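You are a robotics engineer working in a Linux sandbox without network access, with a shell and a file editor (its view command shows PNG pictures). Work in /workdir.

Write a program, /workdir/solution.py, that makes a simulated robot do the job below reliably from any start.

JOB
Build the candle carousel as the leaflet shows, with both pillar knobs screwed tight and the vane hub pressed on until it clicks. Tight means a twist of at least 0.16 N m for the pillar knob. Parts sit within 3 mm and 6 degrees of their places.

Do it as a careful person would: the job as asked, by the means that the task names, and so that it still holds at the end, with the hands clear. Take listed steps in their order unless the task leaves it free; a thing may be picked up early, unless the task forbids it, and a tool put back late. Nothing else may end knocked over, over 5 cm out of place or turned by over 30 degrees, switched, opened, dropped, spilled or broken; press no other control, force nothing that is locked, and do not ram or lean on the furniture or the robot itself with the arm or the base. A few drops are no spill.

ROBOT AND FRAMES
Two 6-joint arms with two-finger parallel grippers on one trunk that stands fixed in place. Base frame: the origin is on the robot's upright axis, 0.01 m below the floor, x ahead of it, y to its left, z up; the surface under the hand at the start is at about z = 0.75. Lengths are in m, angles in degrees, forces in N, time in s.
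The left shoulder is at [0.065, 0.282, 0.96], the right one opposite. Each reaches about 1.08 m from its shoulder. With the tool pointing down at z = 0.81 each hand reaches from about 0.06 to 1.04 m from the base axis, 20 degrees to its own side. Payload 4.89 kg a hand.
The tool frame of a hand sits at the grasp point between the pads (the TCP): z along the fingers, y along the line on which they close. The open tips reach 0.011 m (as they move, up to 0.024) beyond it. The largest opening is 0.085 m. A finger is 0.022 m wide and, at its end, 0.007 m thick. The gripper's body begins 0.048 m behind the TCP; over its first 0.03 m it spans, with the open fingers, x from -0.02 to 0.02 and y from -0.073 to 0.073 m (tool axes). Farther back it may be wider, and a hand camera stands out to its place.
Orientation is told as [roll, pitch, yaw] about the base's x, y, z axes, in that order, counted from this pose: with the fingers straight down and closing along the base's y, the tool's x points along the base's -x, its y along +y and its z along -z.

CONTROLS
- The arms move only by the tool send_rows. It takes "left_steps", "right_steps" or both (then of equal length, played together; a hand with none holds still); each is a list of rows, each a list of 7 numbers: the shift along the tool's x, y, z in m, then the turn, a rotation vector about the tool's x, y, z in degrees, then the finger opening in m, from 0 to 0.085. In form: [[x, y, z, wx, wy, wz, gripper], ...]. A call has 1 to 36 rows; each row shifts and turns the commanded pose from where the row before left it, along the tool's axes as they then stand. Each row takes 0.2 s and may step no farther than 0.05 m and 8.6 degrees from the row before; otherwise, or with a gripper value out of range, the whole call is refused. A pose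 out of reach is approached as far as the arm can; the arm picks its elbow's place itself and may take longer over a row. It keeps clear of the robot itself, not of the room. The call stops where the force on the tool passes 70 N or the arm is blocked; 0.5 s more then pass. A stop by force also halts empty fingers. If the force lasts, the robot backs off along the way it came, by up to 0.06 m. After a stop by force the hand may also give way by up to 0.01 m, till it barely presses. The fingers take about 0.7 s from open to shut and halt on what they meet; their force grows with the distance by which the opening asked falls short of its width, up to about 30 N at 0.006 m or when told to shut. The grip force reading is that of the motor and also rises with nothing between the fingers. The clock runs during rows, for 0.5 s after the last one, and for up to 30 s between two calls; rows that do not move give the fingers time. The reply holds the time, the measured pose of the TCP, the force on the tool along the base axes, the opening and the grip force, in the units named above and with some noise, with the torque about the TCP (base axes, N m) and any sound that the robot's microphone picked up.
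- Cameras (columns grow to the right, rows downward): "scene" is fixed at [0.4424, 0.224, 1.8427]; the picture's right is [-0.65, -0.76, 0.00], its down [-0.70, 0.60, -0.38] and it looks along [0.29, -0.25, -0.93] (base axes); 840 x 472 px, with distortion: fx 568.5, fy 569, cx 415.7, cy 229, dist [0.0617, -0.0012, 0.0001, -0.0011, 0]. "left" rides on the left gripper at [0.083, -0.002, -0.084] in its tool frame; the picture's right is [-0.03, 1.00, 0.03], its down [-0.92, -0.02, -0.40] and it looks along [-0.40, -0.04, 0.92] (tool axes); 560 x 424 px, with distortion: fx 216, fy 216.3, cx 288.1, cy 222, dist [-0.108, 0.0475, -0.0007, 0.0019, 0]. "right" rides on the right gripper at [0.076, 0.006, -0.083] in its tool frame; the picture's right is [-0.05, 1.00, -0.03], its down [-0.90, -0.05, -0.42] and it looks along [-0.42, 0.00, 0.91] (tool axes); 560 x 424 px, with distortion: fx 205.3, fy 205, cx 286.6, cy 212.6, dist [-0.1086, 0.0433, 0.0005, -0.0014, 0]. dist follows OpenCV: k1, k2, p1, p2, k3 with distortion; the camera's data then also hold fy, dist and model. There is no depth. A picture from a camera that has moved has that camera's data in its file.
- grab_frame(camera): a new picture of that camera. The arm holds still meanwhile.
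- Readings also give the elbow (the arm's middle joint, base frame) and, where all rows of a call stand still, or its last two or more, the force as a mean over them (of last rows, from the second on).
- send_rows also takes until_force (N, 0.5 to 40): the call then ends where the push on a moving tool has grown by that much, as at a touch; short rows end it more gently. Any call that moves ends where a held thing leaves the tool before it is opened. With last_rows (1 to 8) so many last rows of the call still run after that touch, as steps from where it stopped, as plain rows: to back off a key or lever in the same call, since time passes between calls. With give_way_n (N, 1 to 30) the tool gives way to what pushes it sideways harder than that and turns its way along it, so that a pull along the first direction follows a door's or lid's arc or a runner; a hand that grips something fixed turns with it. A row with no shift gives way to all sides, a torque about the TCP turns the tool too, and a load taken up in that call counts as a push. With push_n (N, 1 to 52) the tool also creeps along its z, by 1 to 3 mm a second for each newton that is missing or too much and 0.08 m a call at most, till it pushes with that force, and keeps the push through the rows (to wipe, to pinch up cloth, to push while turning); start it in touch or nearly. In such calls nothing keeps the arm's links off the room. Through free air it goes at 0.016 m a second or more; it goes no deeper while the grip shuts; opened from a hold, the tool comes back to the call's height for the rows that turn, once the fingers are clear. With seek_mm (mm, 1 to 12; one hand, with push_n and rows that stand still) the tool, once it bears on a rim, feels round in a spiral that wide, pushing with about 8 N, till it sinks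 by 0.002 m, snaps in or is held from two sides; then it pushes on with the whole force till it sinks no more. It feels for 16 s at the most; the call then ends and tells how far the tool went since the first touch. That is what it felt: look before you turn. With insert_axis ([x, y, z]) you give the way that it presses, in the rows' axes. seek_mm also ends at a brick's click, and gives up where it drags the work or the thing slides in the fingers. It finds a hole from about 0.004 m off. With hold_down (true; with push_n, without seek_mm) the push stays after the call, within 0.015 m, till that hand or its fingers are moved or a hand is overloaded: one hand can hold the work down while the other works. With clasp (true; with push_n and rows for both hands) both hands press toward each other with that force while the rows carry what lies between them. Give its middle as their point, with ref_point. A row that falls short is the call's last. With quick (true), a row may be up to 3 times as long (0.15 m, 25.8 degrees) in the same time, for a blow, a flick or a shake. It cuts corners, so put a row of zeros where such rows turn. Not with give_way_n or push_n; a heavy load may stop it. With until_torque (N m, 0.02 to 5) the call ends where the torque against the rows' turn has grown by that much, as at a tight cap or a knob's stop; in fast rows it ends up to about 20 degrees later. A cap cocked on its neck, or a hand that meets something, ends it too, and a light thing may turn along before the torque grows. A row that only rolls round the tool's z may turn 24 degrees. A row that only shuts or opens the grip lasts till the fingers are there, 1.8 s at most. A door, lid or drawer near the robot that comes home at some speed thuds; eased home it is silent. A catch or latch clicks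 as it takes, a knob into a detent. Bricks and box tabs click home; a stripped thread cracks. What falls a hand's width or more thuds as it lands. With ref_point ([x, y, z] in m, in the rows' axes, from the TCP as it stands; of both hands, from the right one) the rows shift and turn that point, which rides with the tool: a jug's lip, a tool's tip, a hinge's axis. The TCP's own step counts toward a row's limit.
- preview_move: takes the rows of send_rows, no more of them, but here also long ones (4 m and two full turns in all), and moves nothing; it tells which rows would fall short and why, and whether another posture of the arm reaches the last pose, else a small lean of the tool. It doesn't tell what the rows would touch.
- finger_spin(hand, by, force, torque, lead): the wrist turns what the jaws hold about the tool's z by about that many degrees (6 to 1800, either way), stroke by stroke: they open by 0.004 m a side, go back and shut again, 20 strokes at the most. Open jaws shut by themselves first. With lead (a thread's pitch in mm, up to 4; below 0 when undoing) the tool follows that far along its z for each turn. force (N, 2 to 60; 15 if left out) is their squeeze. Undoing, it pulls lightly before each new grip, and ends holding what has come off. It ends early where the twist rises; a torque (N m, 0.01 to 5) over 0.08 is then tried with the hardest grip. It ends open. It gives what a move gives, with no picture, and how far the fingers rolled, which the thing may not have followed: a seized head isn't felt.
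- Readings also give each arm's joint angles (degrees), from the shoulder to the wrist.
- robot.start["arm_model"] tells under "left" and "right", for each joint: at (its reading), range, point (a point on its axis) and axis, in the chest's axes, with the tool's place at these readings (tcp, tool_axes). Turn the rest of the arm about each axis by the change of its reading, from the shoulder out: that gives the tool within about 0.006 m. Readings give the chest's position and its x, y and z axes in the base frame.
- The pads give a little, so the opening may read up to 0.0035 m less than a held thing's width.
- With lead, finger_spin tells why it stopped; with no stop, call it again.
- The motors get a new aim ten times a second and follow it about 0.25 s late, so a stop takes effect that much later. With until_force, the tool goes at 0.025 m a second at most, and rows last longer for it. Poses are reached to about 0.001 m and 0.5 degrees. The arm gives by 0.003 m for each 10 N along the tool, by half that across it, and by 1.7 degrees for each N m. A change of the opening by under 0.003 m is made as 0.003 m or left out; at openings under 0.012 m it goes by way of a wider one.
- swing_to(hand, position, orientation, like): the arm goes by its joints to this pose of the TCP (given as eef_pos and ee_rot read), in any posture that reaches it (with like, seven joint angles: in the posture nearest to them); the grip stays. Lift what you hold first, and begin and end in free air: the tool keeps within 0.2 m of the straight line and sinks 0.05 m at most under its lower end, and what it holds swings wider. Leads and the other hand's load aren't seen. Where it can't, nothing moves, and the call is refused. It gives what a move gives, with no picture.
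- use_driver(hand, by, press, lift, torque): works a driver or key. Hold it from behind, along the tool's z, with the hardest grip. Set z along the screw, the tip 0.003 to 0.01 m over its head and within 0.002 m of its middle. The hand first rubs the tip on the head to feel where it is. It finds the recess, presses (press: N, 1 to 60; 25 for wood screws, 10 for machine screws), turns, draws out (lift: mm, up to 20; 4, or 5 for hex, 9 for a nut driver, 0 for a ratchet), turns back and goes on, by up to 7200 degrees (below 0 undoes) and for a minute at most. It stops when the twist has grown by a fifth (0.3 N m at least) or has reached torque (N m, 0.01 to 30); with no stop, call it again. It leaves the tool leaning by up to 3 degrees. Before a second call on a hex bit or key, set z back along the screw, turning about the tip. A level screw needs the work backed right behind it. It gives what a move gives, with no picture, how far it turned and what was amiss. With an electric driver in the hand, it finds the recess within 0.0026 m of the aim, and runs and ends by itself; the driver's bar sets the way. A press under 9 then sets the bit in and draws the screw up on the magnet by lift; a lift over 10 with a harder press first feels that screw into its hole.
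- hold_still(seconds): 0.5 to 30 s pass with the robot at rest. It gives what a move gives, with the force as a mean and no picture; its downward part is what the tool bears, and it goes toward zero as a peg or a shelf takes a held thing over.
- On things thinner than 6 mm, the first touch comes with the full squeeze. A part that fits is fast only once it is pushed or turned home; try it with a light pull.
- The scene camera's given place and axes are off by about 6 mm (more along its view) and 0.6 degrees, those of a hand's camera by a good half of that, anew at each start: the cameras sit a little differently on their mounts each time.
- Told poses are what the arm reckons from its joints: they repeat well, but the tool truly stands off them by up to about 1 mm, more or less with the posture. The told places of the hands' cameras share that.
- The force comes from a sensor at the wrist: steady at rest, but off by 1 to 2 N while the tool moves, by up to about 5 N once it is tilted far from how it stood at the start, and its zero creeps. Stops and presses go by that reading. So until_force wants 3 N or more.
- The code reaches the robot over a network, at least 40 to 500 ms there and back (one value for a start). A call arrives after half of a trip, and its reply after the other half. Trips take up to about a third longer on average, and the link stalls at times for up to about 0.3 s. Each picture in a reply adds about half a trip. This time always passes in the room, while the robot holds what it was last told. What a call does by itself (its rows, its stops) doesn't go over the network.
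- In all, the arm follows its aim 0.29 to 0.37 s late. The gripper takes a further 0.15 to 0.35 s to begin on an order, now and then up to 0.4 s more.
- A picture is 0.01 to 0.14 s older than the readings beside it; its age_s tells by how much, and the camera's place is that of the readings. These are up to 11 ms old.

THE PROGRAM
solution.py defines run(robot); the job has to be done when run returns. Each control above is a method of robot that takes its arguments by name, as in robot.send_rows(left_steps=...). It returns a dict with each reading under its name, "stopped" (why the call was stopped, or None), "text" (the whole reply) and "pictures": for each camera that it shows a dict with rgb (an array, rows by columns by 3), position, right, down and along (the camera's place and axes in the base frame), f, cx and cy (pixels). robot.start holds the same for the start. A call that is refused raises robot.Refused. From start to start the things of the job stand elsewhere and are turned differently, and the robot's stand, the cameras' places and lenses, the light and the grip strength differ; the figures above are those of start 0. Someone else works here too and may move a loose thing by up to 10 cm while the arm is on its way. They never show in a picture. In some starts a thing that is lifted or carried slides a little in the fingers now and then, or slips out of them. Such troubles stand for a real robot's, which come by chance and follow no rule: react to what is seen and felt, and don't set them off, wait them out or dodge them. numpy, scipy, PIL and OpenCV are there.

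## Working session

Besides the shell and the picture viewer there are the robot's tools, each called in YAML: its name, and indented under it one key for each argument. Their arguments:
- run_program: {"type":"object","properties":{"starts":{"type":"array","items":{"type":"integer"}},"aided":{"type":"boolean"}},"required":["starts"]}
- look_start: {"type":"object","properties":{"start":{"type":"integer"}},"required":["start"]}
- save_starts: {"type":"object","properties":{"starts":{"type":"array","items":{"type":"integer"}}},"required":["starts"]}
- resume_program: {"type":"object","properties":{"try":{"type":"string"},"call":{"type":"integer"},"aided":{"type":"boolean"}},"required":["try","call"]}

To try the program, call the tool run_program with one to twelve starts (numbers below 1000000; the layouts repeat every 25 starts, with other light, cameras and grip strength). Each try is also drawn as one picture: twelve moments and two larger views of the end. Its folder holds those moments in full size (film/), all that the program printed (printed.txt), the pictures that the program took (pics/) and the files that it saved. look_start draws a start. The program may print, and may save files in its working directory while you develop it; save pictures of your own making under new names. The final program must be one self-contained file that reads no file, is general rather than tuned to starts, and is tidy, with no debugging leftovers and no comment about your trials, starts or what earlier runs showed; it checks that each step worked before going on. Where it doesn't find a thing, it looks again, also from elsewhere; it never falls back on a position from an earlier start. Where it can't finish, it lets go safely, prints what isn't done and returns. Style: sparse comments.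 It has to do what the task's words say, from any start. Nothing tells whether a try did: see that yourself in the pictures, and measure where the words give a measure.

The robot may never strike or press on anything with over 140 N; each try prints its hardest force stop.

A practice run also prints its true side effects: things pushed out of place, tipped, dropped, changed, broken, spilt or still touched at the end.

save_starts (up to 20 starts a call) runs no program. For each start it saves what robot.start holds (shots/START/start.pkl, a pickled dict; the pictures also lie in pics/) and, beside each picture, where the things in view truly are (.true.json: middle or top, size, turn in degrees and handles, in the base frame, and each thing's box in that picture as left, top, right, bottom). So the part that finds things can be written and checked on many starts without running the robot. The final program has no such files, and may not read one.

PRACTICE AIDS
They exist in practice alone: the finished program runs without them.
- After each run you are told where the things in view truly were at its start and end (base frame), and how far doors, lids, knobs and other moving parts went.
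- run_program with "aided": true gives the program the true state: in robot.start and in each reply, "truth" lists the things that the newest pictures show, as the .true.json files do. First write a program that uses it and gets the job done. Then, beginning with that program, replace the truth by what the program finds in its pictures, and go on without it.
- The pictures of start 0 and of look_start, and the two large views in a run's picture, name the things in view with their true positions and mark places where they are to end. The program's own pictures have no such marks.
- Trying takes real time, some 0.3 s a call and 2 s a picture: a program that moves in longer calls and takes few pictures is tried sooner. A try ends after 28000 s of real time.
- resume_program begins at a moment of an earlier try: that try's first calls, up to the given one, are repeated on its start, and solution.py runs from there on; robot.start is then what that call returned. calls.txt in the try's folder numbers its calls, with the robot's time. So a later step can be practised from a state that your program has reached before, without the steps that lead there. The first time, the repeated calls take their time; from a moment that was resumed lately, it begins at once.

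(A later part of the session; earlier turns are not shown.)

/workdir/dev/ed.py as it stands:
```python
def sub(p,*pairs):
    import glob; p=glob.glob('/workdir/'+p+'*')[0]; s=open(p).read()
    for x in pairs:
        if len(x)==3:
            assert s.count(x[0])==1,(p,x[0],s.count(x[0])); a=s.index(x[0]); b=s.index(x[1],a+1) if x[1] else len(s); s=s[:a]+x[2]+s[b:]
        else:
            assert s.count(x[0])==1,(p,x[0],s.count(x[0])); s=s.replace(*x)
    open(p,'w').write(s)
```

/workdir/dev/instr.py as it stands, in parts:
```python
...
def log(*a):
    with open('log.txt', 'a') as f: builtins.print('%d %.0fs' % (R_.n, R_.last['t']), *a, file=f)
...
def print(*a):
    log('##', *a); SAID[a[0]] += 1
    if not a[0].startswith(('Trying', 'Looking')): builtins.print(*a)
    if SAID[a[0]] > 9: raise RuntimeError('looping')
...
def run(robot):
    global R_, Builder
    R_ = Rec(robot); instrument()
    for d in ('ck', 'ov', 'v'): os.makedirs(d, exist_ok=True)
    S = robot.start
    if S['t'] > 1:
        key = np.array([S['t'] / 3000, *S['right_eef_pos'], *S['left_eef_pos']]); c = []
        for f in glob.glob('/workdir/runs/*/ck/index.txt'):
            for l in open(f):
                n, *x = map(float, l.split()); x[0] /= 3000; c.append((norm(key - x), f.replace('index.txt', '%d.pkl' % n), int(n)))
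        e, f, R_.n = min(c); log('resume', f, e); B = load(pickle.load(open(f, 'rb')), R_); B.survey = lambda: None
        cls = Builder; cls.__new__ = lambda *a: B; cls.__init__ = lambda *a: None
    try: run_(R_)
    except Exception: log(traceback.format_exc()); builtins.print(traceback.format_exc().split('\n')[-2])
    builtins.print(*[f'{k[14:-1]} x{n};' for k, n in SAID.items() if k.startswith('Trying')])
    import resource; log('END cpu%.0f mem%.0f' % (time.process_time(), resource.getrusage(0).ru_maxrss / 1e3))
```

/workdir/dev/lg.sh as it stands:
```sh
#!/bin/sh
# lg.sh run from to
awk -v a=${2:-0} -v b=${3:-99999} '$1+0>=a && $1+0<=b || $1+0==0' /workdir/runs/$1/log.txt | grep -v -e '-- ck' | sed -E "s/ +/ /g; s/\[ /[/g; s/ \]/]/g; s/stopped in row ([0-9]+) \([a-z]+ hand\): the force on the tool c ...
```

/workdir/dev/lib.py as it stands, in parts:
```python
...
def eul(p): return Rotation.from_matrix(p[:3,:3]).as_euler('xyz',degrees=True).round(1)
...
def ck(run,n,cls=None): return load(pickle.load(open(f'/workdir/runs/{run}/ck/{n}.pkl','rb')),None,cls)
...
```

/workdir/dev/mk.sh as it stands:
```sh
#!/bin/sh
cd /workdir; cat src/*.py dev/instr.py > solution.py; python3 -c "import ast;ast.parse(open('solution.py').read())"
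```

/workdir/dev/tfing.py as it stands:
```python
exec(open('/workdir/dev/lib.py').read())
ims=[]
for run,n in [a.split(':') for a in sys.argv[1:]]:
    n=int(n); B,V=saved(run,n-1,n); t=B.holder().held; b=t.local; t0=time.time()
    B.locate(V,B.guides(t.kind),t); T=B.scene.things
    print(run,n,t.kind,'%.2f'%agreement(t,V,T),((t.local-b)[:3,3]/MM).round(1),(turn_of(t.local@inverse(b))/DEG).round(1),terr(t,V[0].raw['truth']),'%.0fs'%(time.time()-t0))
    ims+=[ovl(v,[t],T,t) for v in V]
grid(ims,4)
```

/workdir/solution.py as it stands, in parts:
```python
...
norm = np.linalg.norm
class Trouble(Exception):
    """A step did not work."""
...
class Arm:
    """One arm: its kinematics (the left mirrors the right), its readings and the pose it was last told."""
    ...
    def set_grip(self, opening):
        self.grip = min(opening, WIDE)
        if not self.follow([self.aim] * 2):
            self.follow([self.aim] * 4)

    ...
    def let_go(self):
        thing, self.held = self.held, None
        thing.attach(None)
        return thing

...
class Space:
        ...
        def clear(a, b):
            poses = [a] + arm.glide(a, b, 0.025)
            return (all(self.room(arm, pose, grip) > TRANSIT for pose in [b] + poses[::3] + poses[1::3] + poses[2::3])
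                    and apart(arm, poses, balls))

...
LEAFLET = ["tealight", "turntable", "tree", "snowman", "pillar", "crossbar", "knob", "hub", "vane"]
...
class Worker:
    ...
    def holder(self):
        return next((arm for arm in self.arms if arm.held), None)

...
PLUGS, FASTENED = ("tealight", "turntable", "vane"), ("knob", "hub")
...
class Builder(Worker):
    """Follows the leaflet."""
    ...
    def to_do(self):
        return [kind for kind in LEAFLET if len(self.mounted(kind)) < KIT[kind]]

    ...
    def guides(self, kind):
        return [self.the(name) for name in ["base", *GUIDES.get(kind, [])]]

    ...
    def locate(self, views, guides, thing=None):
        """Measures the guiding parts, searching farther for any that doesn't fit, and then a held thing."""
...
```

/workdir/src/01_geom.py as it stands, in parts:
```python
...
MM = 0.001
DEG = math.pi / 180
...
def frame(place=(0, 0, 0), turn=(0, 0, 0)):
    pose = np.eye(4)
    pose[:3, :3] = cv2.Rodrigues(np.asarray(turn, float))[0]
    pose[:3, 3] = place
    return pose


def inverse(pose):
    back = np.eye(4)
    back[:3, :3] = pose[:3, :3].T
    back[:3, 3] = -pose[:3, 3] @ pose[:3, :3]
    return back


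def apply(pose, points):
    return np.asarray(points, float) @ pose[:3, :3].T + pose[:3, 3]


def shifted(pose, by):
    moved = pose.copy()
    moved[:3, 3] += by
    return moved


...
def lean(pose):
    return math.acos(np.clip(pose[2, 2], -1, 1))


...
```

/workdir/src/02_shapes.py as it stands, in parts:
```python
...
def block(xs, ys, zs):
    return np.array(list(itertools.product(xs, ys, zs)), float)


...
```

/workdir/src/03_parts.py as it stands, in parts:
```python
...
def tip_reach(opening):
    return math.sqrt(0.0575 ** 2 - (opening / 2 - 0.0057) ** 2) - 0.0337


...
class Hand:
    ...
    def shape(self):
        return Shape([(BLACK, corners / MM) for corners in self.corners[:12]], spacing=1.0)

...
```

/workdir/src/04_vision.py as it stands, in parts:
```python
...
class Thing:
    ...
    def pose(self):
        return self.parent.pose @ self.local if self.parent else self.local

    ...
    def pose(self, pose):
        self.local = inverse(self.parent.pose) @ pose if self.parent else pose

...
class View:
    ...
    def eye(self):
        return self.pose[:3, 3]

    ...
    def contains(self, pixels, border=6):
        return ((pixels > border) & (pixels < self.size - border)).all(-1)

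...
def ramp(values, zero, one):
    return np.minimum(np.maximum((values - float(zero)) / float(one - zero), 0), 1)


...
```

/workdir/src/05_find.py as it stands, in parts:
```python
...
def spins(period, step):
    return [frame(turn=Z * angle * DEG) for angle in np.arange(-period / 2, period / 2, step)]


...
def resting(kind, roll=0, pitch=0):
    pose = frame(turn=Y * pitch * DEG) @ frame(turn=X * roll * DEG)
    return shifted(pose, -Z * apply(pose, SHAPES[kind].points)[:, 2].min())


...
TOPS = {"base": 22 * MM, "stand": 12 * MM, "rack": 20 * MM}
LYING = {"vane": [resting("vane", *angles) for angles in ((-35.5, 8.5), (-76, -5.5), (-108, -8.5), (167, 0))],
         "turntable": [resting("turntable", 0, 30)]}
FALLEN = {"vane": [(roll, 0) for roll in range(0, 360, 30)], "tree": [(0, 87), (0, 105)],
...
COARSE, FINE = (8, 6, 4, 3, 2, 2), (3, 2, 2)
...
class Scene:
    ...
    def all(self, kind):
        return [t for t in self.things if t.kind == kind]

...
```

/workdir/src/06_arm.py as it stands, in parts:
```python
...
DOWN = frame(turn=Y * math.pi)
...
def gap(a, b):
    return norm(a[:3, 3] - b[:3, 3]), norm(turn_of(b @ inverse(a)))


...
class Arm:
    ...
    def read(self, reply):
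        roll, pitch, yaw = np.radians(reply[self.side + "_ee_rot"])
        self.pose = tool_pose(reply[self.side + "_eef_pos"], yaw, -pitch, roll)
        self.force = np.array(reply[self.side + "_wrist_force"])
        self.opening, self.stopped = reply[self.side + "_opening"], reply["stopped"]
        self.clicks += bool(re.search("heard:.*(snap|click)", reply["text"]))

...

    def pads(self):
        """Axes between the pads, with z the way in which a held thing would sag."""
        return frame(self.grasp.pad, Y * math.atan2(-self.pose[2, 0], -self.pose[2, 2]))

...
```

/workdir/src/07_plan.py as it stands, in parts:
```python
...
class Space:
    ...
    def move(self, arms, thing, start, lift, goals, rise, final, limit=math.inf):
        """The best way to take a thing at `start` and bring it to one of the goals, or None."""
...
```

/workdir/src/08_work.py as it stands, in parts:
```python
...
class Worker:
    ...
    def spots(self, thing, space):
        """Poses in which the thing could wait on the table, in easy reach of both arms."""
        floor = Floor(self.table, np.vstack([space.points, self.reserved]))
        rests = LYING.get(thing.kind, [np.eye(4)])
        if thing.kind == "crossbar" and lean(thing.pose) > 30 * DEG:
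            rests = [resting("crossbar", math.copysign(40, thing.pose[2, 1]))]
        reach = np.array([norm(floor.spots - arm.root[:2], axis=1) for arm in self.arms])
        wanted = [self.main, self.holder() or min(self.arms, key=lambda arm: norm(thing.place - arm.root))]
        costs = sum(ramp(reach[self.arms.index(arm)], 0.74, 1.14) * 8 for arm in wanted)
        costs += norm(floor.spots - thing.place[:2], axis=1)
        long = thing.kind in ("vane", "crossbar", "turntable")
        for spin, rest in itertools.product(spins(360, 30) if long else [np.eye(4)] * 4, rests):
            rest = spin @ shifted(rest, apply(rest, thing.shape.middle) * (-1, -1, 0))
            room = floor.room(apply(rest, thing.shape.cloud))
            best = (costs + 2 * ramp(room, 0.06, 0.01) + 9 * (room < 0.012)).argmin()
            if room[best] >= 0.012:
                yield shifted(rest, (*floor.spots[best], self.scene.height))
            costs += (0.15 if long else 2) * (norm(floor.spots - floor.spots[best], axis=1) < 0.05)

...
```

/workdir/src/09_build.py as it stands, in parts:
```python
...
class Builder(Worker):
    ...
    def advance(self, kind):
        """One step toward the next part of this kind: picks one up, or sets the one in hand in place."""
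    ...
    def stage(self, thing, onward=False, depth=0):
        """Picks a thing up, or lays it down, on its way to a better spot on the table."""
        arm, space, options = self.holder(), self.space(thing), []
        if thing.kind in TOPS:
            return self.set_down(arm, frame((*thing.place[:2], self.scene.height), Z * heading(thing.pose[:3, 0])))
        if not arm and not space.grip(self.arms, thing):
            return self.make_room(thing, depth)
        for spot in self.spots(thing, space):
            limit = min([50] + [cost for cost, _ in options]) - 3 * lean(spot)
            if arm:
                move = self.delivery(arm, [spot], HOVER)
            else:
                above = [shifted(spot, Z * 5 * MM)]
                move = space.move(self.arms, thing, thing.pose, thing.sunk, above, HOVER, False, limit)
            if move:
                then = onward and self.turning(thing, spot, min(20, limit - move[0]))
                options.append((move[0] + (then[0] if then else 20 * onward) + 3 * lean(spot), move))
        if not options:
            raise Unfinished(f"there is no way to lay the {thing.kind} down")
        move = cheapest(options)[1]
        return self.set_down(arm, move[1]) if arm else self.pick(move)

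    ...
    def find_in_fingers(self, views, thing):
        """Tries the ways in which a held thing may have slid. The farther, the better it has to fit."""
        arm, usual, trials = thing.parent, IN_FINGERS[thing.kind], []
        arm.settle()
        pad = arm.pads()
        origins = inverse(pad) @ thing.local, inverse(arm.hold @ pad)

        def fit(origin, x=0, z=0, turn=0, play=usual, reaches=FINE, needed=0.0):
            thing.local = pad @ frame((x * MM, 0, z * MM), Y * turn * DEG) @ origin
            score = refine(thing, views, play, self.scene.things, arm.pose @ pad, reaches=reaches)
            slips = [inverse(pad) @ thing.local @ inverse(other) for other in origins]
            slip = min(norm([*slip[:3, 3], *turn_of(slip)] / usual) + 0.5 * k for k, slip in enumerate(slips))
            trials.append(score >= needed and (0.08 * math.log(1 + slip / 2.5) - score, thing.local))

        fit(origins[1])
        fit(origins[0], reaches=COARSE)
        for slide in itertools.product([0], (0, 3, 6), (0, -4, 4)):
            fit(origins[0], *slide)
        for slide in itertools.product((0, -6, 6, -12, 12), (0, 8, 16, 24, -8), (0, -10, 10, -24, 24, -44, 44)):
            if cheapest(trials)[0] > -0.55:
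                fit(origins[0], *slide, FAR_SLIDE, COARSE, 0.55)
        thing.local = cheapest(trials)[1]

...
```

```bash
cd /workdir && python3 - <<'EOF'
import sys; sys.path.insert(0,'dev')
from ed import sub
sub('src/09',
('''            trials.append(score >= needed and (0.08 * math.log(1 + slip / 2.5) - score, thing.local))
''','''            if play is usual or score > 0.55 and arm.pinches(thing):
                trials.append((0.08 * math.log(1 + slip / 2.5) - score, thing.local))
'''),(', reaches=FINE, needed=0.0)',', reaches=FINE)'),('FAR_SLIDE, COARSE, 0.55)','FAR_SLIDE, COARSE)'))
sub('src/06',('''    def pads(self):''','''    def pinches(self, thing):
        between_pads = block((-9, 0, 9), [0], range(-30, 0, 4)) * MM + Z * tip_reach(self.opening)
        return thing.shape.contains(apply(inverse(thing.local), between_pads), MM).any()

    def pads(self):'''))
EOF
python3 dev/tfing.py 045_start122:184
cat > dev/tflip.py <<'EOF'
exec(open('/workdir/dev/lib.py').read())
class Stop(Exception): pass
class D(Builder):
    def pick(s,m):
        t=m.thing; print('   pick',m.arm.side,eul(t.pose@m.take@DOWN).round(),'w%.1f'%(m.grasp.width/MM),'askew%.0f'%(gap(m.take,m.hold)[1]/DEG),'cost%.1f'%m.cost,'->',(m.goal[:3,3]*1e3).round(),eul(m.goal).round(),eul(m.goal@m.hold@DOWN).round(),'%.0fs'%(time.time()-s.t0),flush=True)
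        if m.goal[2,3]>s.scene.height+.1: raise Stop
        r=eul(m.goal); rest=LYING['vane'][0 if -50<r[0]<0 else 1 if -120<r[0]<0 else 3]
        t.pose=frame((*m.goal[:2,3],s.scene.height),Z*r[2]*DEG)@rest
    def turn_rotor(s,r,a): r.local=r.local@frame(turn=Z*a)
for roll,pitch,xy,yaw in eval(sys.argv[1]):
    B=ck('045_start120',1031,D); t=[t for t in B.scene.all('vane') if not t.parent][0]; t.lost=False; t.sunk=.018
    t.pose=frame((*xy,B.scene.height),Z*yaw*DEG)@resting('vane',roll,pitch) if xy else frame((.6343,.1781,.7451),Rotation.from_euler('xyz',[159.4,-13.1,-47.7],degrees=True).as_rotvec())
    print(roll,xy,yaw)
    try:
        for k in range(7): B.t0=time.time(); B.advance('vane')
    except Stop: pass
    except Unfinished as e: print('   ',e,'%.0fs'%(time.time()-B.t0))
EOF
python3 dev/tflip.py "[(0,0,None,0),(167,0,(.987,.482),-116),(-77,-5.5,(.7,.4),0),(-62,0,(.9,.45),90)]" > tmp/o1 & python3 dev/tflip.py "[(90,-8,(.7,.4),30),(130,0,(.95,.45),170),(167,0,(.8,-.3),60),(-77,-5.5,(1.0,.45),100)]"; wait; cat tmp/o1
```

```text
045_start122 184 tealight 0.70 [ 4.2  0.3 -6.6] [ 0.1 48.7  0.2] err[ 0.6085 -0.6373 -0.0163] tilt 48.6/47 4s
90 (0.7, 0.4) 30
    there is no way to lay the vane down 15s
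130 (0.95, 0.45) 170
   pick left [ 12.  -0. -10.] w11.8 askew38 cost4.5 -> [ 746. -141.  748.] [167.   0. 150.] [ 13.  -0. -30.] 9s
   pick right [ -0. -28.  60.] w7.8 askew0 cost1.9 -> [ 728. -233.  745.] [-108.   -8.   30.] [ 15.  56. -47.] 15s
   pick right [ 15. -17.  27.] w11.8 askew0 cost6.8 -> [ 684. -228.  747.] [-36.   8.  60.] [54.  1. 50.] 36s
   pick left [  35.    1. -113.] w11.8 askew0 cost2.8 -> [745.  73. 912.] [ -0.  -0. 162.] [  0.  12. -18.] 1s
167 (0.8, -0.3) 60
   pick right [  0. -28. -30.] w7.8 askew0 cost1.6 -> [ 685. -248.  745.] [-108.   -8.   60.] [ 15.  56. -17.] 15s
   pick right [ 15. -17.  57.] w11.8 askew0 cost7.0 -> [ 677. -222.  747.] [-36.   8.  30.] [54.  1. 20.] 39s
   pick left [  35.    1. -143.] w11.8 askew0 cost2.8 -> [745.  73. 912.] [ -0.  -0. 162.] [  0.  12. -18.] 1s
-77 (1.0, 0.45) 100
   pick left [-10.   6.  98.] w11.8 askew23 cost3.4 -> [ 721. -109.  742.] [-76.  -6. -60.] [ 14.   6. -57.] 26s
   pick left [ 15. -17. -63.] w11.8 askew0 cost6.8 -> [ 718. -107.  747.] [ -36.    8. -120.] [  54.    1. -130.] 37s
   pick right [20. -8. 60.] w11.8 askew15 cost4.0 -> [745.  73. 912.] [ -0.  -0. 162.] [  0.   0. -18.] 2s
0 None 0
   pick left [ -6. -25. -46.] w11.8 askew15 cost3.5 -> [ 660. -117.  748.] [167.   0.   0.] [-13. -12.   3.] 27s
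   pick right [-6.  0.  0.] w11.8 askew7 cost2.9 -> [ 670. -167.  748.] [167.   0.   0.] [-13.   0.   0.] 19s
   pick right [-0. 13. 90.] w7.8 askew0 cost1.6 -> [ 777. -181.  748.] [167.   0. -90.] [-0. 13. -0.] 17s
   pick right [-0. 13. -0.] w7.8 askew0 cost1.5 -> [ 707. -211.  748.] [167.   0. -90.] [-0. 13. -0.] 15s
   pick right [-0. 13. -0.] w7.8 askew0 cost1.5 -> [ 737. -261.  748.] [167.   0. -90.] [-0. 13. -0.] 16s
   pick right [-0. 13. -0.] w7.8 askew0 cost1.5 -> [ 787. -291.  748.] [167.   0. -90.] [-0. 13. -0.] 14s
   pick right [-0. 13. -0.] w7.8 askew0 cost1.5 -> [ 787. -341.  748.] [167.   0. -90.] [-0. 13. -0.] 14s
167 (0.987, 0.482) -116
   pick left [ -2. -12.  64.] w11.8 askew15 cost3.6 -> [ 746. -141.  748.] [167.   0. 150.] [ 13. -12. -33.] 11s
   pick right [ -0. -28.  60.] w7.8 askew0 cost1.9 -> [ 728. -233.  745.] [-108.   -8.   30.] [ 15.  56. -47.] 16s
   pick right [ 15. -17.  27.] w11.8 askew0 cost6.8 -> [ 684. -228.  747.] [-36.   8.  60.] [54.  1. 50.] 36s
   pick left [  35.    1. -113.] w11.8 askew0 cost2.8 -> [745.  73. 912.] [ -0.  -0. 162.] [  0.  12. -18.] 1s
-77 (0.7, 0.4) 0
   pick left [ 14. -17.  -3.] w11.8 askew0 cost6.7 -> [684. -81. 747.] [-36.   8. -90.] [  54.    1. -100.] 27s
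   pick left [13.  3. 93.] w11.8 askew22 cost3.7 -> [745.  73. 912.] [ -0.  -0. 162.] [  0.  12. -18.] 2s
-62 (0.9, 0.45) 90
   pick left [ 6. -0. 90.] w11.8 askew22 cost2.9 -> [ 721. -109.  742.] [-76.  -6. -60.] [ 14.  -6. -60.] 31s
   pick left [ 15. -17. -63.] w11.8 askew0 cost6.8 -> [ 718. -107.  747.] [ -36.    8. -120.] [  54.    1. -130.] 38s
   pick right [20. -8. 60.] w11.8 askew15 cost4.0 -> [745.  73. 912.] [ -0.  -0. 162.] [  0.   0. -18.] 2s
```

```bash
cd /workdir && python3 - <<'EOF'
import sys; sys.path.insert(0,'dev')
from ed import sub
sub('src/05',('''LYING = {"vane": [resting("vane", *angles) for angles in ((-35.5, 8.5), (-76, -5.5), (-108, -8.5), (167, 0))],
''','''# The ways to lay a thing down. Each takes more turning over than the one before.
LYING = {"vane": [resting("vane", *way) for way in ((-35.5, 8.5), (-76, -5.5), (-108, -8.5), (167, 0), (130, 0))],
'''))
sub('src/08',('''        for spin, rest in itertools.product(spins(360, 30) if long else [np.eye(4)] * 4, rests):
''','''        for (rank, rest), spin in itertools.product(enumerate(rests), spins(360, 30) if long else [np.eye(4)] * 4):
'''),
('''            best = (costs + 2 * ramp(room, 0.06, 0.01) + 9 * (room < 0.012)).argmin()
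''','''            best = (costs + used[rank] + 2 * ramp(room, 0.06, 0.01) + 9 * (room < 0.012)).argmin()
'''),
('yield shifted(rest, (*floor','yield rank, shifted(rest, (*floor'),
('            costs += (0.15 if long else 2)','            used[rank] += (0.15 if long else 2)'),
('''        long = thing.kind in ("vane", "crossbar", "turntable")
''','''        long, used = thing.kind in ("vane", "crossbar", "turntable"), np.zeros((len(rests), len(costs)))
'''),
('"""Poses in which the thing could wait','"""(rank, pose) in which the thing could wait'))
sub('src/09',('''        for spot in self.spots(thing, space):
            limit = min([50] + [cost for cost, _ in options]) - 3 * lean(spot)
''','''        for rank, spot in self.spots(thing, space):
            limit = min([70] + [cost for cost, _ in options]) - 6 * rank
'''),
('''                options.append((move[0] + (then[0] if then else 20 * onward) + 3 * lean(spot), move))
''','''                options.append((move[0] + (then[0] if then else onward * random.uniform(20, 22)) + 6 * rank, move))
'''))
sub('src/01',('import re\n','import random\nimport re\n'))
for f in ('src/02_shapes.py','src/05_find.py'):
    import re; s=open(f).read(); s=re.sub(r'(?<![.\w])random(?=[. ])','dice',s); open(f,'w').write(s)
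EOF
grep -n "dice" src/*.py | cut -c1-110
python3 dev/tflip.py "[(0,0,None,0),(-62,0,(.9,.45),90)]" > tmp/o1 & python3 dev/tflip.py "[(90,-8,(.7,.4),30),(-35.5,8.5,(1.03,.5),170)]"; wait; cat tmp/o1; cat dev/x5.py | head -30
```

```text
src/02_shapes.py:29:        dice = np.random.default_rng(0)
src/02_shapes.py:46:            chosen = dice.choice(len(areas), round(hull.area / spacing ** 2), p=areas / ar
src/02_shapes.py:47:            dots = (triangles[chosen] * dice.dirichlet((1, 1, 1), len(chosen))[..., None])
src/02_shapes.py:64:        skin = dice.permutation(np.vstack(skin))
src/02_shapes.py:66:        skin = dice.permutation(skin[~self.contains(skin[:, :3] + 0.2 * MM * skin[:, 3:6])
src/02_shapes.py:79:        """Indices of coloured skin points, mostly of those that face the light above."""
src/02_shapes.py:85:        """Indices of the edge points that show from the eye."""
src/05_find.py:63:        dice = np.random.default_rng(0)
src/05_find.py:68:        halo = skin[sources] + unit(dice.normal(size=(1500, 3)) * (1, 1, 0)) * 10 * MM
90 (0.7, 0.4) 30
   pick left [-0. -8. 30.] w11.8 askew0 cost5.7 -> [675. -86. 748.] [130.   0. -60.] [ 40.  -0. -60.] 19s
   pick right [ -2.  -0. 120.] w11.8 askew15 cost3.2 -> [ 796. -221.  748.] [167.   0. 150.] [ 13.  -0. -30.] 24s
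   pick right [ -0. -28.  60.] w7.8 askew0 cost2.2 -> [ 711. -239.  745.] [-108.   -8.  -60.] [  15.   56. -137.] 18s
   pick right [ 15. -17. -63.] w11.8 askew0 cost6.8 -> [ 674. -178.  747.] [-36.   8.  60.] [54.  1. 50.] 16s
   pick left [  35.    1. -113.] w11.8 askew0 cost2.8 -> [745.  73. 912.] [ -0.  -0. 162.] [  0.  12. -18.] 1s
-35.5 (1.03, 0.5) 170
   pick left [ 14. -20. -13.] w11.8 askew22 cost4.0 -> [745.  73. 912.] [ -0.  -0. 162.] [  0. -12. -18.] 2s
0 None 0
   pick right [ -6. -13. -48.] w11.8 askew15 cost3.6 -> [ 685. -234.  748.] [167.  -0.  90.] [-13.  -0.  90.] 33s
   pick right [ -0. -28.   0.] w7.8 askew0 cost1.7 -> [ 738. -303.  745.] [-108.   -8.   30.] [ 15.  56. -47.] 21s
   pick right [ 15. -17.  27.] w11.8 askew0 cost6.8 -> [ 684. -198.  747.] [-36.   8.  60.] [54.  1. 50.] 19s
   pick left [  35.    1. -113.] w11.8 askew0 cost2.8 -> [745.  73. 912.] [ -0.  -0. 162.] [  0.  12. -18.] 1s
-62 (0.9, 0.45) 90
   pick left [ 6. -0. 90.] w11.8 askew22 cost3.0 -> [673. -91. 742.] [-76.  -6. -90.] [ 14.  -6. -90.] 37s
   pick right [ 15. -17. -93.] w11.8 askew0 cost7.2 -> [ 677. -192.  747.] [-36.   8.  30.] [54.  1. 20.] 16s
   pick left [  35.    1. -143.] w11.8 askew0 cost2.8 -> [745.  73. 912.] [ -0.  -0. 162.] [  0.  12. -18.] 1s

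_adv = Builder.advance
def _a(s, kind):
    if kind != 'tealight': raise Unfinished('enough')
    return _adv(s, kind)
Builder.advance = _a; Builder.withdraw = lambda s: 0
```

```bash
cd /workdir && grep -h "slipped" runs/*/log.txt | awk '{print $7}' | sort | uniq -c; grep -- "-- ck" runs/045_start120/log.txt | tail -5; sh dev/mk.sh
```

```text
      2 crossbar
      5 tealight
      2 turntable
      4 vane
974 2014s -- ck cpu109
976 2021s -- ck cpu109
991 2051s -- ck cpu111
1003 2070s -- ck cpu111
1031 2118s -- ck cpu118
```

resume_program:
  try: "045_start120"
  call: 976
  aided: true

```text
start 120: the program ran to its end; ended at 2282 s after 115 calls; force stops 0; side effects: none; picture: runs/046_start120/film.png
truly, at the start (base frame, m): carousel base middle [0.829, 0.06, 0.809], turned -83.0 degrees; turntable middle [1.021, -0.298, 0.81], turned 166.0 degrees; snowman middle [0.756, -0.17, 0.761], turned -7.0 degrees; fir tree middle [1.042, -0.158, 0.761], turned 108.0 degrees; fir tree middle [0.683, -0.16, 0.761], turned -130.0 degrees; pillar middle [0.95, -0.139, 0.799], turned -119.0 degrees; pillar middle [0.917, -0.199, 0.799], turned 170.0 degrees; crossbar middle [0.698, 0.018, 0.737], turned -83.0 degrees; vane middle [0.724, 0.474, 0.737], turned 104.0 degrees; vane middle [0.694, 0.285, 0.753], turned -3.0 degrees; vane middle [0.642, 0.483, 0.737], turned 97.0 degrees; vane middle [1.005, 0.184, 0.737], turned 96.0 degrees; vane middle [0.981, 0.427, 0.737], turned -33.0 degrees; vane middle [1.022, 0.285, 0.737], turned 5.0 degrees; cream tealight middle [0.68, -0.105, 0.739], turned -154.0 degrees; cream tealight middle [0.747, -0.3, 0.739], turned -163.0 degrees
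truly, at the end (base frame, m): carousel base middle [0.764, 0.068, 0.809], turned -50.0 degrees; turntable middle [0.764, 0.068, 0.832], turned -105.0 degrees; snowman middle [0.748, 0.09, 0.812], turned -118.0 degrees; fir tree middle [0.784, 0.088, 0.812], turned -80.0 degrees; fir tree middle [0.771, 0.043, 0.813], turned -37.0 degrees; pillar middle [0.716, 0.124, 0.809], turned -70.0 degrees; pillar middle [0.812, 0.01, 0.809], turned -165.0 degrees; crossbar middle [0.764, 0.068, 0.871], turned 130.0 degrees; vane middle [0.733, 0.01, 0.913], turned -118.0 degrees; vane middle [0.8, 0.013, 0.913], turned -58.0 degrees; vane middle [0.728, 0.125, 0.912], turned 122.0 degrees; vane middle [0.795, 0.128, 0.912], turned 62.0 degrees; vane middle [0.83, 0.072, 0.913], turned 2.0 degrees; vane middle [0.697, 0.066, 0.912], turned -178.0 degrees; cream tealight middle [0.758, -0.007, 0.761], turned -135.0 degrees; cream tealight middle [0.771, 0.143, 0.761], turned -109.0 degrees
The carousel is built.
```

```bash
cd /workdir; rm -rf runs/046_start120/ck; sh dev/lg.sh 046_start120 | grep -v trim | cut -c1-170 | head -50
```

```text
976 resume /workdir/runs/045_start120/ck/976.pkl .0002999999999999855
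976 ## Looking for the vane.
983 found vane [989.8 481 743.6] [166.7 .1 -116.7] err[-.6 .9 -.2] tilt 166.7/167
983 PICK vane left [989.8 481 743.6] tool [-9.2 -.1 63.3] cost 3.9 askew23
986 confirm vane True .88 moved [.3 -.1 0] err[-.4 .9 -.2] tilt 166.7/167
989 confirm vane True .86 moved [-.2 .4 0] err[-.6 1.3 -.2] tilt 166.7/167
995 opening 11.9 force 33.2
996 SET vane [735.7 -90.9 743.5]
1000 release at [736.3 -90.3 13] F [-1.9 -.1 3] g11.9 33.0
1003 confirm vane True .80 moved [.7 .9 0] err[.4 .2 -.3] tilt 167.0/167
1003 PICK vane right [736.4 -90 743.5] tool [0 -28 60.8] cost 1.8 askew0
1008 confirm vane True .65 moved [0 .2 0] err[.2 .1 -.3] tilt 167.0/167
1011 confirm vane True .58 moved [0 .5 0] err[.1 .5 -.3] tilt 167.0/167
1014 opening 8.1 force 32.8
1015 SET vane [737.5 -282.5 740.5]
1019 send r {uf3.5} F [.8 -1.2 0] g8.1 z760.3 STOP10
1019 release at [737.3 -282.3 9.8] F [.8 -1.2 0] g8.1 32.8
1022 confirm vane False .23 moved [0 0 0] err[-3.1 4.7 4.4] tilt 107.8/77
1022 ## Looking for the vane.
1032 found vane [738.6 -281.8 736] [-74.7 -5.9 22.1] err[1.1 0 -.5] tilt 74.8/77
1032 PICK vane right [738.6 -281.8 736] tool [16 -17.4 18.8] cost 7.0 askew0
1035 confirm vane True .77 moved [.5 1.8 0] err[1.6 1.7 -.5] tilt 74.8/77
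1038 confirm vane True .68 moved [.5 .3 0] err[2.1 2.1 -.5] tilt 74.8/77
1044 opening 11.9 force 33.5
1045 SET vane [694.3 -201.2 741.6]
1049 release at [694.4 -200.6 10.1] F [.3 .7 3.5] g11.9 32.5
1052 confirm vane True .63 moved [1.9 2 0] err[3.2 -2.3 .1] tilt 36.4/35
1052 PICK vane right [696.2 -199.2 741.6] tool [-35.1 -1.3 -82.6] cost 2.9 final askew0
1057 confirm vane True .84 moved [-1.7 1.8 0] err[1.9 -.4 .1] tilt 36.4/35
1060 confirm vane True .81 moved [.1 .1 0] err[2.1 -.3 .1] tilt 36.4/35
1063 opening 11.9 force 32.7
1064 MOUNT vane tool [-.1 -13 2.6]
1071 m2 base .73 d[-.6 .2 0] r[0 0 -1.9] err[.9 -.2 -.3] | hub .83 d[-.1 -.1 .2] r[.1 .1 2] - | vane .77 d[.2 .7 -.4] r[-.1 0 .7] err[.7 .9 .9] tilt 1.0/2
1074 m2 base .73 d[0 0 0] r[0 0 .6] err[.9 -.2 -.3] | hub .82 d[-.1 0 0] r[0 0 -.5] - | vane .73 d[1 0 -.2] r[.2 -.2 0] err[-.5 -.1 .7] tilt 1.3/2
1078 send r {uf4.5} F [.1 -.4 1.6] g11.9 z941.1 STOP12
1078 release at [783.4 69.5 181.8] F [.1 -.4 1.6] g11.9 33.3
1082 m2 base .68 d[.2 .3 0] err[1.1 .1 -.3] | hub .84 d[.1 1 -.1] r[-.7 0 .2] - | vane .76 d[.2 0 -.1] r[-.8 .3 -.2] err[.6 .5 -.4] tilt 3.5/3
1087 m2 base .76 d[-.4 -.3 0] r[0 0 -.8] err[.7 -.2 -.3] | hub .80 d[.2 .6 0] r[-.2 -.1 .7] -
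1087 m2 base .79 d[-.1 -.1 0] r[0 0 -1] err[.6 -.3 -.3] | hub .80 d[.1 .1 -.1] r[-.1 0 1] - | vane .85 d[.1 .1 -.2] r[-.3 -.3 0] err[.3 .9 .7] tilt 2.0/2
1087 m2 base .79 d[0 0 0] r[0 0 -.5] err[.6 -.3 -.3] | hub .80 d[0 .1 0] r[0 0 .5] - | vane .86 d[.1 0 -.3] r[-.4 .1 0] err[1 1 .3] tilt 2.3/3
1087 m2 base .79 d[0 0 0] err[.6 -.3 -.3] | hub .80 d[0 0 0] - | vane .81 d[0 .5 -.1] r[2.2 .4 .4] err[1.1 .9 .1] tilt 3.9/3
1087 m2 base .79 d[0 0 0] err[.6 -.3 -.3] | hub .80 d[0 0 0] r[.1 0 .1] - | vane .88 d[.2 0 -.4] r[.2 -.3 -.1] err[1 .5 .1] tilt 2.5/3
1087 m2 base .79 d[0 0 0] err[.6 -.3 -.3] | hub .80 d[0 0 0] r[-.1 0 -.1] - | vane .85 d[.2 0 -.2] r[1.4 -1 .3] err[.2 .7 .6] tilt 3.5/3
1087 m2 base .79 d[0 0 0] err[.6 -.3 -.3] | hub .79 d[0 0 0] r[.1 -.1 .1] - | vane .66 d[-.2 -.5 -.1] r[-1.6 1.3 -.9] err[.8 1.4 1.8] tilt 1.4/3
1087 ## The carousel is built.
1091 END cpu66 mem150
```

```bash
cd /workdir && python3 - <<'EOF'
import sys; sys.path.insert(0,'dev')
from ed import sub
sub('src/09',
('''        if thing.kind in FASTENED:
            self.locate(views, self.guides(thing.kind) + [thing] * (thing.kind == "hub"))
''','''        if thing.kind == "hub":
            self.locate(views, self.guides("hub") + [thing])
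'''),
('''            near = norm(off[:3, 3]) < 3 * MM and lean(off) < (6 if thing.kind == "tealight" else 10) * DEG
            if near and score > (0.3 if effort else 0.5):
''','''            if score > (0.3 if effort else 0.5) and norm(off[:3, 3]) < shift * MM and lean(off) < tilt * DEG:
'''),
('''        seat, guides = thing.local, self.guides(thing.kind)
''','''        seat, guides = thing.local, self.guides(thing.kind)
        shift, tilt = {"tealight": (3, 6), "knob": (4.5, 20)}.get(thing.kind, (3, 10))
'''))
EOF
cat > dev/x6.py <<'EOF'

LEAFLET[:] = ['turntable', 'tree', 'snowman', 'pillar', 'crossbar', 'knob', 'hub']
DROPS = {'tree', 'snowman', 'pillar', 'crossbar', 'knob', 'hub'}; PLAN = []
_mount = Builder.mount
def _m(s, arm, g):
    if arm.held.kind in DROPS: DROPS.discard(arm.held.kind); PLAN[:] = [random.uniform(1, 11)]
    try: _mount(s, arm, g)
    finally: PLAN.clear()
Builder.mount = _m
_follow = Arm.follow
def _f(s, poses, **o):
    if PLAN and s.held and not o:
        k = int(PLAN[0]); PLAN[0] -= len(poses)
        if k < len(poses):
            PLAN.clear(); k and _follow(s, poses[:k]); log('DROP', s.held.kind, s.held.place / MM)
            t = s.let_go(); t.lost = True; s.set_grip(s.opening + 12 * MM); s.set_grip(0); raise Trouble(f'the {t.kind} was let fall')
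    return _follow(s, poses, **o)
Arm.follow = _f
Builder.tighten = lambda s, arm: None
KNOB_TRAVEL = 0
Builder.inspect = lambda s: True
_build = Builder.build
def _b(s):
    try: _build(s)
    except Unfinished as e:
        k = s.to_do()[0]; print('FAILED', k, e)
        if k not in ('tree', 'snowman', 'knob') or s.holder(): raise
        LEAFLET.remove(k); s.scene.things = [t for t in s.scene.things if t.parent or t.kind != k]; s.survey = lambda: None; _b(s)
Builder.build = _b
EOF
sh dev/mk.sh; cat dev/x6.py >> solution.py
```

```text
(no output)
```

run_program:
  starts: [126,128,129,132,137,139]
  aided: true

```text
start 126: the program ran to its end; ended at 950 s after 554 calls; force stops 0; side effects: none; picture: runs/047_start126/film.png
truly, at the start (base frame, m): carousel base middle [0.923, -0.108, 0.816], turned 94.0 degrees; turntable middle [0.967, -0.54, 0.829], turned -46.0 degrees; snowman middle [0.97, -0.285, 0.768], turned -66.0 degrees; fir tree middle [0.648, -0.119, 0.768], turned 30.0 degrees; fir tree middle [0.927, -0.286, 0.768], turned -176.0 degrees; pillar middle [0.916, -0.383, 0.806], turned -89.0 degrees; pillar middle [0.91, -0.429, 0.806], turned 34.0 degrees; crossbar middle [0.732, -0.08, 0.744], turned 86.0 degrees; vane middle [0.7, 0.304, 0.745], turned 56.0 degrees; vane middle [0.624, 0.091, 0.745], turned 80.0 degrees; vane middle [0.72, 0.112, 0.745], turned 82.0 degrees; vane middle [0.818, 0.317, 0.745], turned 28.0 degrees; vane middle [0.817, 0.111, 0.76], turned -18.0 degrees; vane middle [0.795, 0.042, 0.76], turned -18.0 degrees; cream tealight middle [0.691, -0.551, 0.746], turned -20.0 degrees; cream tealight middle [0.682, -0.375, 0.746], turned -118.0 degrees
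truly, at the end (base frame, m): carousel base middle [0.867, -0.139, 0.816], turned 111.0 degrees; turntable middle [0.867, -0.139, 0.839], turned -95.0 degrees; snowman middle [1.011, -0.35, 0.75], turned -114.0 degrees; fir tree middle [0.879, -0.164, 0.82], turned 130.0 degrees; fir tree middle [0.883, -0.118, 0.82], turned 6.0 degrees; pillar middle [0.84, -0.07, 0.816], turned -107.0 degrees; pillar middle [0.894, -0.209, 0.816], turned 130.0 degrees; crossbar middle [0.867, -0.139, 0.878], turned 111.0 degrees; vane middle [0.7, 0.304, 0.745], turned 56.0 degrees; vane middle [0.624, 0.091, 0.745], turned 80.0 degrees; vane middle [0.72, 0.112, 0.745], turned 82.0 degrees; vane middle [0.818, 0.317, 0.745], turned 28.0 degrees; vane middle [0.817, 0.111, 0.76], turned -18.0 degrees; vane middle [0.795, 0.042, 0.76], turned -18.0 degrees; cream tealight middle [0.691, -0.551, 0.746], turned -20.0 degrees; cream tealight middle [0.682, -0.375, 0.746], turned -118.0 degrees
FAILED snowman there is no way to grip the snowman
The carousel is built.
the tree was let fall x1; the snowman was let fall x1; the pillar was let fall x1; the crossbar was let fall x1; the knob was let fall x1; the hub was let fall x1;

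start 128: the program ran to its end; ended at 569 s after 330 calls; force stops 0; side effects: none; picture: runs/047_start128/film.png
truly, at the start (base frame, m): carousel base middle [0.868, 0.055, 0.817], turned -99.0 degrees; turntable middle [0.995, -0.383, 0.818], turned -154.0 degrees; snowman middle [0.849, -0.38, 0.769], turned -89.0 degrees; fir tree middle [0.779, -0.145, 0.769], turned 62.0 degrees; fir tree middle [0.881, -0.258, 0.769], turned 108.0 degrees; pillar middle [0.943, -0.132, 0.807], turned -75.0 degrees; pillar middle [0.941, -0.181, 0.807], turned -157.0 degrees; crossbar middle [0.704, -0.022, 0.745], turned -78.0 degrees; vane middle [0.692, 0.318, 0.761], turned -7.0 degrees; vane middle [0.684, 0.246, 0.761], turned -7.0 degrees; vane middle [0.676, 0.175, 0.761], turned -7.0 degrees; vane middle [0.897, 0.376, 0.746], turned -103.0 degrees; vane middle [0.983, 0.239, 0.746], turned -122.0 degrees; vane middle [0.681, 0.421, 0.746], turned -160.0 degrees; cream tealight middle [0.661, 0.093, 0.747], turned -98.0 degrees; cream tealight middle [0.695, -0.174, 0.747], turned -73.0 degrees
truly, at the end (base frame, m): carousel base middle [0.801, 0.002, 0.817], turned -76.0 degrees; turntable middle [0.798, 0.001, 0.84], turned -72.0 degrees; snowman middle [0.712, -0.285, 0.751], turned 106.0 degrees; fir tree middle [0.773, -0.007, 0.82], turned 78.0 degrees; fir tree middle [0.881, -0.258, 0.769], turned 108.0 degrees; pillar middle [0.852, -0.129, 0.75], turned 123.0 degrees; pillar middle [0.783, 0.075, 0.817], turned -143.0 degrees; crossbar middle [0.712, -0.107, 0.745], turned -60.0 degrees; vane middle [0.692, 0.318, 0.761], turned -7.0 degrees; vane middle [0.684, 0.246, 0.761], turned -7.0 degrees; vane middle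 [0.676, 0.175, 0.761], turned -7.0 degrees; vane middle [0.897, 0.376, 0.746], turned -103.0 degrees; vane middle [0.983, 0.239, 0.746], turned -122.0 degrees; vane middle [0.681, 0.421, 0.746], turned -160.0 degrees; cream tealight middle [0.661, 0.093, 0.747], turned -98.0 degrees; cream tealight middle [0.695, -0.174, 0.747], turned -73.0 degrees
FAILED tree a tree is nowhere to be seen
FAILED snowman there is no way to grip the snowman
FAILED pillar there is no way to grip the pillar
Stopped, as there is no way to grip the pillar. Not done: pillar, crossbar, knob, hub.
the tree was let fall x1; the snowman was let fall x1; the snowman could not be lined up x1; the pillar was let fall x1;

start 129: the program ran to its end; ended at 797 s after 435 calls; force stops 0; side effects: none; picture: runs/047_start129/film.png
truly, at the start (base frame, m): carousel base middle [0.751, 0.225, 0.82], turned -63.0 degrees; turntable middle [0.899, -0.082, 0.833], turned -102.0 degrees; snowman middle [1.029, -0.049, 0.772], turned 7.0 degrees; fir tree middle [0.753, 0.048, 0.772], turned 153.0 degrees; fir tree middle [0.936, 0.224, 0.772], turned -89.0 degrees; pillar middle [0.899, 0.07, 0.81], turned 172.0 degrees; pillar middle [0.912, 0.027, 0.81], turned 64.0 degrees; crossbar middle [0.566, 0.226, 0.748], turned -72.0 degrees; vane middle [0.541, 0.614, 0.749], turned 142.0 degrees; vane middle [0.58, 0.441, 0.765], turned 9.0 degrees; vane middle [0.657, 0.387, 0.749], turned 34.0 degrees; vane middle [0.797, 0.616, 0.749], turned 108.0 degrees; vane middle [0.744, 0.508, 0.765], turned 23.0 degrees; vane middle [0.885, 0.439, 0.749], turned -33.0 degrees; cream tealight middle [0.696, -0.15, 0.75], turned 29.0 degrees; cream tealight middle [0.816, -0.079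, 0.75], turned 60.0 degrees
truly, at the end (base frame, m): carousel base middle [0.68, 0.168, 0.82], turned -56.0 degrees; turntable middle [0.681, 0.171, 0.843], turned -160.0 degrees; snowman middle [1.089, -0.114, 0.755], turned 36.0 degrees; fir tree middle [0.672, 0.195, 0.823], turned 8.0 degrees; fir tree middle [0.707, 0.165, 0.824], turned 50.0 degrees; pillar middle [0.652, 0.506, 0.754], turned -150.0 degrees; pillar middle [0.722, 0.106, 0.82], turned 98.0 degrees; crossbar middle [0.812, -0.143, 0.748], turned -30.0 degrees; vane middle [0.541, 0.614, 0.749], turned 142.0 degrees; vane middle [0.584, 0.445, 0.76], turned 8.0 degrees; vane middle [0.657, 0.387, 0.749], turned 34.0 degrees; vane middle [0.797, 0.616, 0.749], turned 108.0 degrees; vane middle [0.775, 0.521, 0.761], turned 22.0 degrees; vane middle [0.885, 0.439, 0.749], turned -33.0 degrees; cream tealight middle [0.696, -0.15, 0.75], turned 29.0 degrees; cream tealight middle [0.816, -0.079, 0.75], turned 60.0 degrees
FAILED snowman there is no way to grip the snowman
FAILED pillar there is no way to grip the pillar
Stopped, as there is no way to grip the pillar. Not done: pillar, crossbar, knob, hub.
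the turntable slipped out of the fingers x1; the tree was let fall x1; the snowman was let fall x1; the pillar was let fall x1; something has been moved x1;

start 132: the program ran to its end; ended at 801 s after 511 calls; force stops 0; side effects: none; picture: runs/047_start132/film.png
truly, at the start (base frame, m): carousel base middle [0.857, -0.326, 0.825], turned 174.0 degrees; turntable middle [0.857, -0.644, 0.826], turned -27.0 degrees; snowman middle [0.577, -0.419, 0.777], turned -158.0 degrees; fir tree middle [0.639, -0.378, 0.777], turned -12.0 degrees; fir tree middle [0.671, -0.672, 0.777], turned 17.0 degrees; pillar middle [0.763, -0.464, 0.815], turned 59.0 degrees; pillar middle [0.761, -0.504, 0.815], turned -7.0 degrees; crossbar middle [0.605, -0.207, 0.753], turned 104.0 degrees; vane middle [0.805, 0.158, 0.754], turned 179.0 degrees; vane middle [0.701, -0.255, 0.754], turned -95.0 degrees; vane middle [0.756, 0.037, 0.754], turned 71.0 degrees; vane middle [1.016, 0.026, 0.754], turned -104.0 degrees; vane middle [0.855, -0.172, 0.754], turned 148.0 degrees; vane middle [0.953, -0.118, 0.754], turned -29.0 degrees; cream tealight middle [0.571, -0.496, 0.755], turned 166.0 degrees; cream tealight middle [0.576, -0.334, 0.755], turned -106.0 degrees
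truly, at the end (base frame, m): carousel base middle [0.857, -0.327, 0.825], turned 173.0 degrees; turntable middle [0.858, -0.327, 0.848], turned 54.0 degrees; snowman middle [0.617, -0.559, 0.759], turned 145.0 degrees; fir tree middle [0.676, -0.428, 0.758], turned 27.0 degrees; fir tree middle [0.879, -0.343, 0.829], turned 160.0 degrees; pillar middle [0.784, -0.318, 0.825], turned -179.0 degrees; pillar middle [0.931, -0.335, 0.825], turned -57.0 degrees; crossbar middle [0.858, -0.326, 0.887], turned -7.0 degrees; vane middle [0.805, 0.158, 0.754], turned 179.0 degrees; vane middle [0.723, -0.263, 0.759], turned -116.0 degrees; vane middle [0.756, 0.037, 0.754], turned 71.0 degrees; vane middle [1.016, 0.026, 0.754], turned -104.0 degrees; vane middle [0.855, -0.172, 0.754], turned 148.0 degrees; vane middle [0.953, -0.118, 0.754], turned -29.0 degrees; cream tealight middle [0.571, -0.496, 0.755], turned 166.0 degrees; cream tealight middle [0.576, -0.334, 0.755], turned -106.0 degrees
FAILED tree there is no way to grip the tree
FAILED snowman there is no way to grip the snowman
The carousel is built.
the tree was let fall x1; the snowman was let fall x1; the pillar was let fall x1; the crossbar was let fall x1; the knob was let fall x1; the hub was let fall x1;

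start 137: the program ran to its end; ended at 957 s after 582 calls; force stops 0; side effects: none; picture: runs/047_start137/film.png
truly, at the start (base frame, m): carousel base middle [0.823, -0.115, 0.819], turned -74.0 degrees; turntable middle [0.865, -0.513, 0.82], turned -12.0 degrees; snowman middle [0.756, -0.496, 0.771], turned -62.0 degrees; fir tree middle [1.026, -0.023, 0.771], turned -8.0 degrees; fir tree middle [0.634, -0.508, 0.771], turned -100.0 degrees; pillar middle [0.868, -0.278, 0.809], turned -127.0 degrees; pillar middle [0.868, -0.322, 0.809], turned -38.0 degrees; crossbar middle [0.637, -0.161, 0.747], turned 81.0 degrees; vane middle [0.733, 0.089, 0.747], turned 70.0 degrees; vane middle [0.618, 0.112, 0.752], turned -87.0 degrees; vane middle [0.817, 0.34, 0.747], turned 178.0 degrees; vane middle [0.98, 0.282, 0.747], turned 130.0 degrees; vane middle [0.867, 0.113, 0.763], turned -17.0 degrees; vane middle [0.845, 0.044, 0.763], turned -17.0 degrees; cream tealight middle [0.647, -0.322, 0.749], turned 70.0 degrees; cream tealight middle [0.741, -0.285, 0.749], turned 121.0 degrees
truly, at the end (base frame, m): carousel base middle [0.822, -0.116, 0.819], turned -75.0 degrees; turntable middle [0.822, -0.116, 0.842], turned 158.0 degrees; snowman middle [0.781, -0.446, 0.753], turned -9.0 degrees; fir tree middle [0.832, -0.091, 0.823], turned -150.0 degrees; fir tree middle [0.839, -0.137, 0.822], turned 72.0 degrees; pillar middle [0.841, -0.187, 0.819], turned -50.0 degrees; pillar middle [0.803, -0.045, 0.819], turned -82.0 degrees; crossbar middle [0.822, -0.116, 0.881], turned 105.0 degrees; vane middle [0.733, 0.089, 0.747], turned 70.0 degrees; vane middle [0.618, 0.112, 0.752], turned -87.0 degrees; vane middle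 [0.817, 0.34, 0.747], turned 178.0 degrees; vane middle [0.98, 0.282, 0.747], turned 130.0 degrees; vane middle [0.867, 0.113, 0.763], turned -17.0 degrees; vane middle [0.845, 0.044, 0.763], turned -17.0 degrees; cream tealight middle [0.647, -0.322, 0.749], turned 70.0 degrees; cream tealight middle [0.744, -0.288, 0.749], turned 121.0 degrees
FAILED snowman there is no way to grip the snowman
The carousel is built.
the tree was let fall x1; the snowman was let fall x1; the pillar was let fall x1; the crossbar was let fall x1; the knob was let fall x1; the hub was let fall x1;

start 139: the program ran to its end; ended at 717 s after 385 calls; force stops 0; side effects: whirl bridge on the floor; picture: runs/047_start139/film.png
truly, at the start (base frame, m): carousel base middle [0.831, -0.042, 0.816], turned -109.0 degrees; turntable middle [0.884, -0.435, 0.829], turned -18.0 degrees; snowman middle [0.726, -0.346, 0.768], turned -45.0 degrees; fir tree middle [0.976, -0.182, 0.768], turned -177.0 degrees; fir tree middle [0.671, -0.456, 0.768], turned -126.0 degrees; pillar middle [0.926, -0.287, 0.806], turned -66.0 degrees; pillar middle [0.903, -0.322, 0.806], turned 146.0 degrees; crossbar middle [0.636, -0.055, 0.744], turned 80.0 degrees; vane middle [0.703, 0.398, 0.744], turned 145.0 degrees; vane middle [0.679, 0.188, 0.759], turned 4.0 degrees; vane middle [0.724, 0.119, 0.744], turned -97.0 degrees; vane middle [0.975, 0.369, 0.744], turned 45.0 degrees; vane middle [0.947, 0.245, 0.744], turned -8.0 degrees; vane middle [0.945, 0.167, 0.744], turned -15.0 degrees; cream tealight middle [0.675, -0.392, 0.746], turned -68.0 degrees; cream tealight middle [0.822, -0.261, 0.746], turned 167.0 degrees
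truly, at the end (base frame, m): carousel base middle [0.833, -0.058, 0.816], turned -57.0 degrees; turntable middle [0.834, -0.062, 0.839], turned 169.0 degrees; snowman middle [0.718, -0.386, 0.75], turned -28.0 degrees; fir tree middle [0.979, 0.05, 0.748], turned -103.0 degrees; fir tree middle [0.854, -0.078, 0.819], turned 42.0 degrees; pillar middle [0.873, -0.121, 0.816], turned -140.0 degrees; pillar middle [0.793, 0.003, 0.816], turned 171.0 degrees; crossbar middle [0.459, 0.102, 0.004], turned -174.0 degrees; vane middle [0.703, 0.398, 0.744], turned 145.0 degrees; vane middle [0.679, 0.188, 0.759], turned 4.0 degrees; vane middle [0.724, 0.119, 0.744], turned -97.0 degrees; vane middle [0.975, 0.369, 0.744], turned 45.0 degrees; vane middle [0.947, 0.245, 0.744], turned -8.0 degrees; vane middle [0.945, 0.167, 0.744], turned -15.0 degrees; cream tealight middle [0.675, -0.392, 0.746], turned -68.0 degrees; cream tealight middle [0.822, -0.261, 0.746], turned 167.0 degrees
FAILED tree there is no way to grip the tree
FAILED snowman there is no way to grip the snowman
FAILED crossbar a crossbar is nowhere to be seen
Stopped, as a crossbar is nowhere to be seen. Not done: crossbar, knob, hub.
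the tree was let fall x1; the snowman was let fall x1; the pillar was let fall x1; the crossbar was let fall x1;
```

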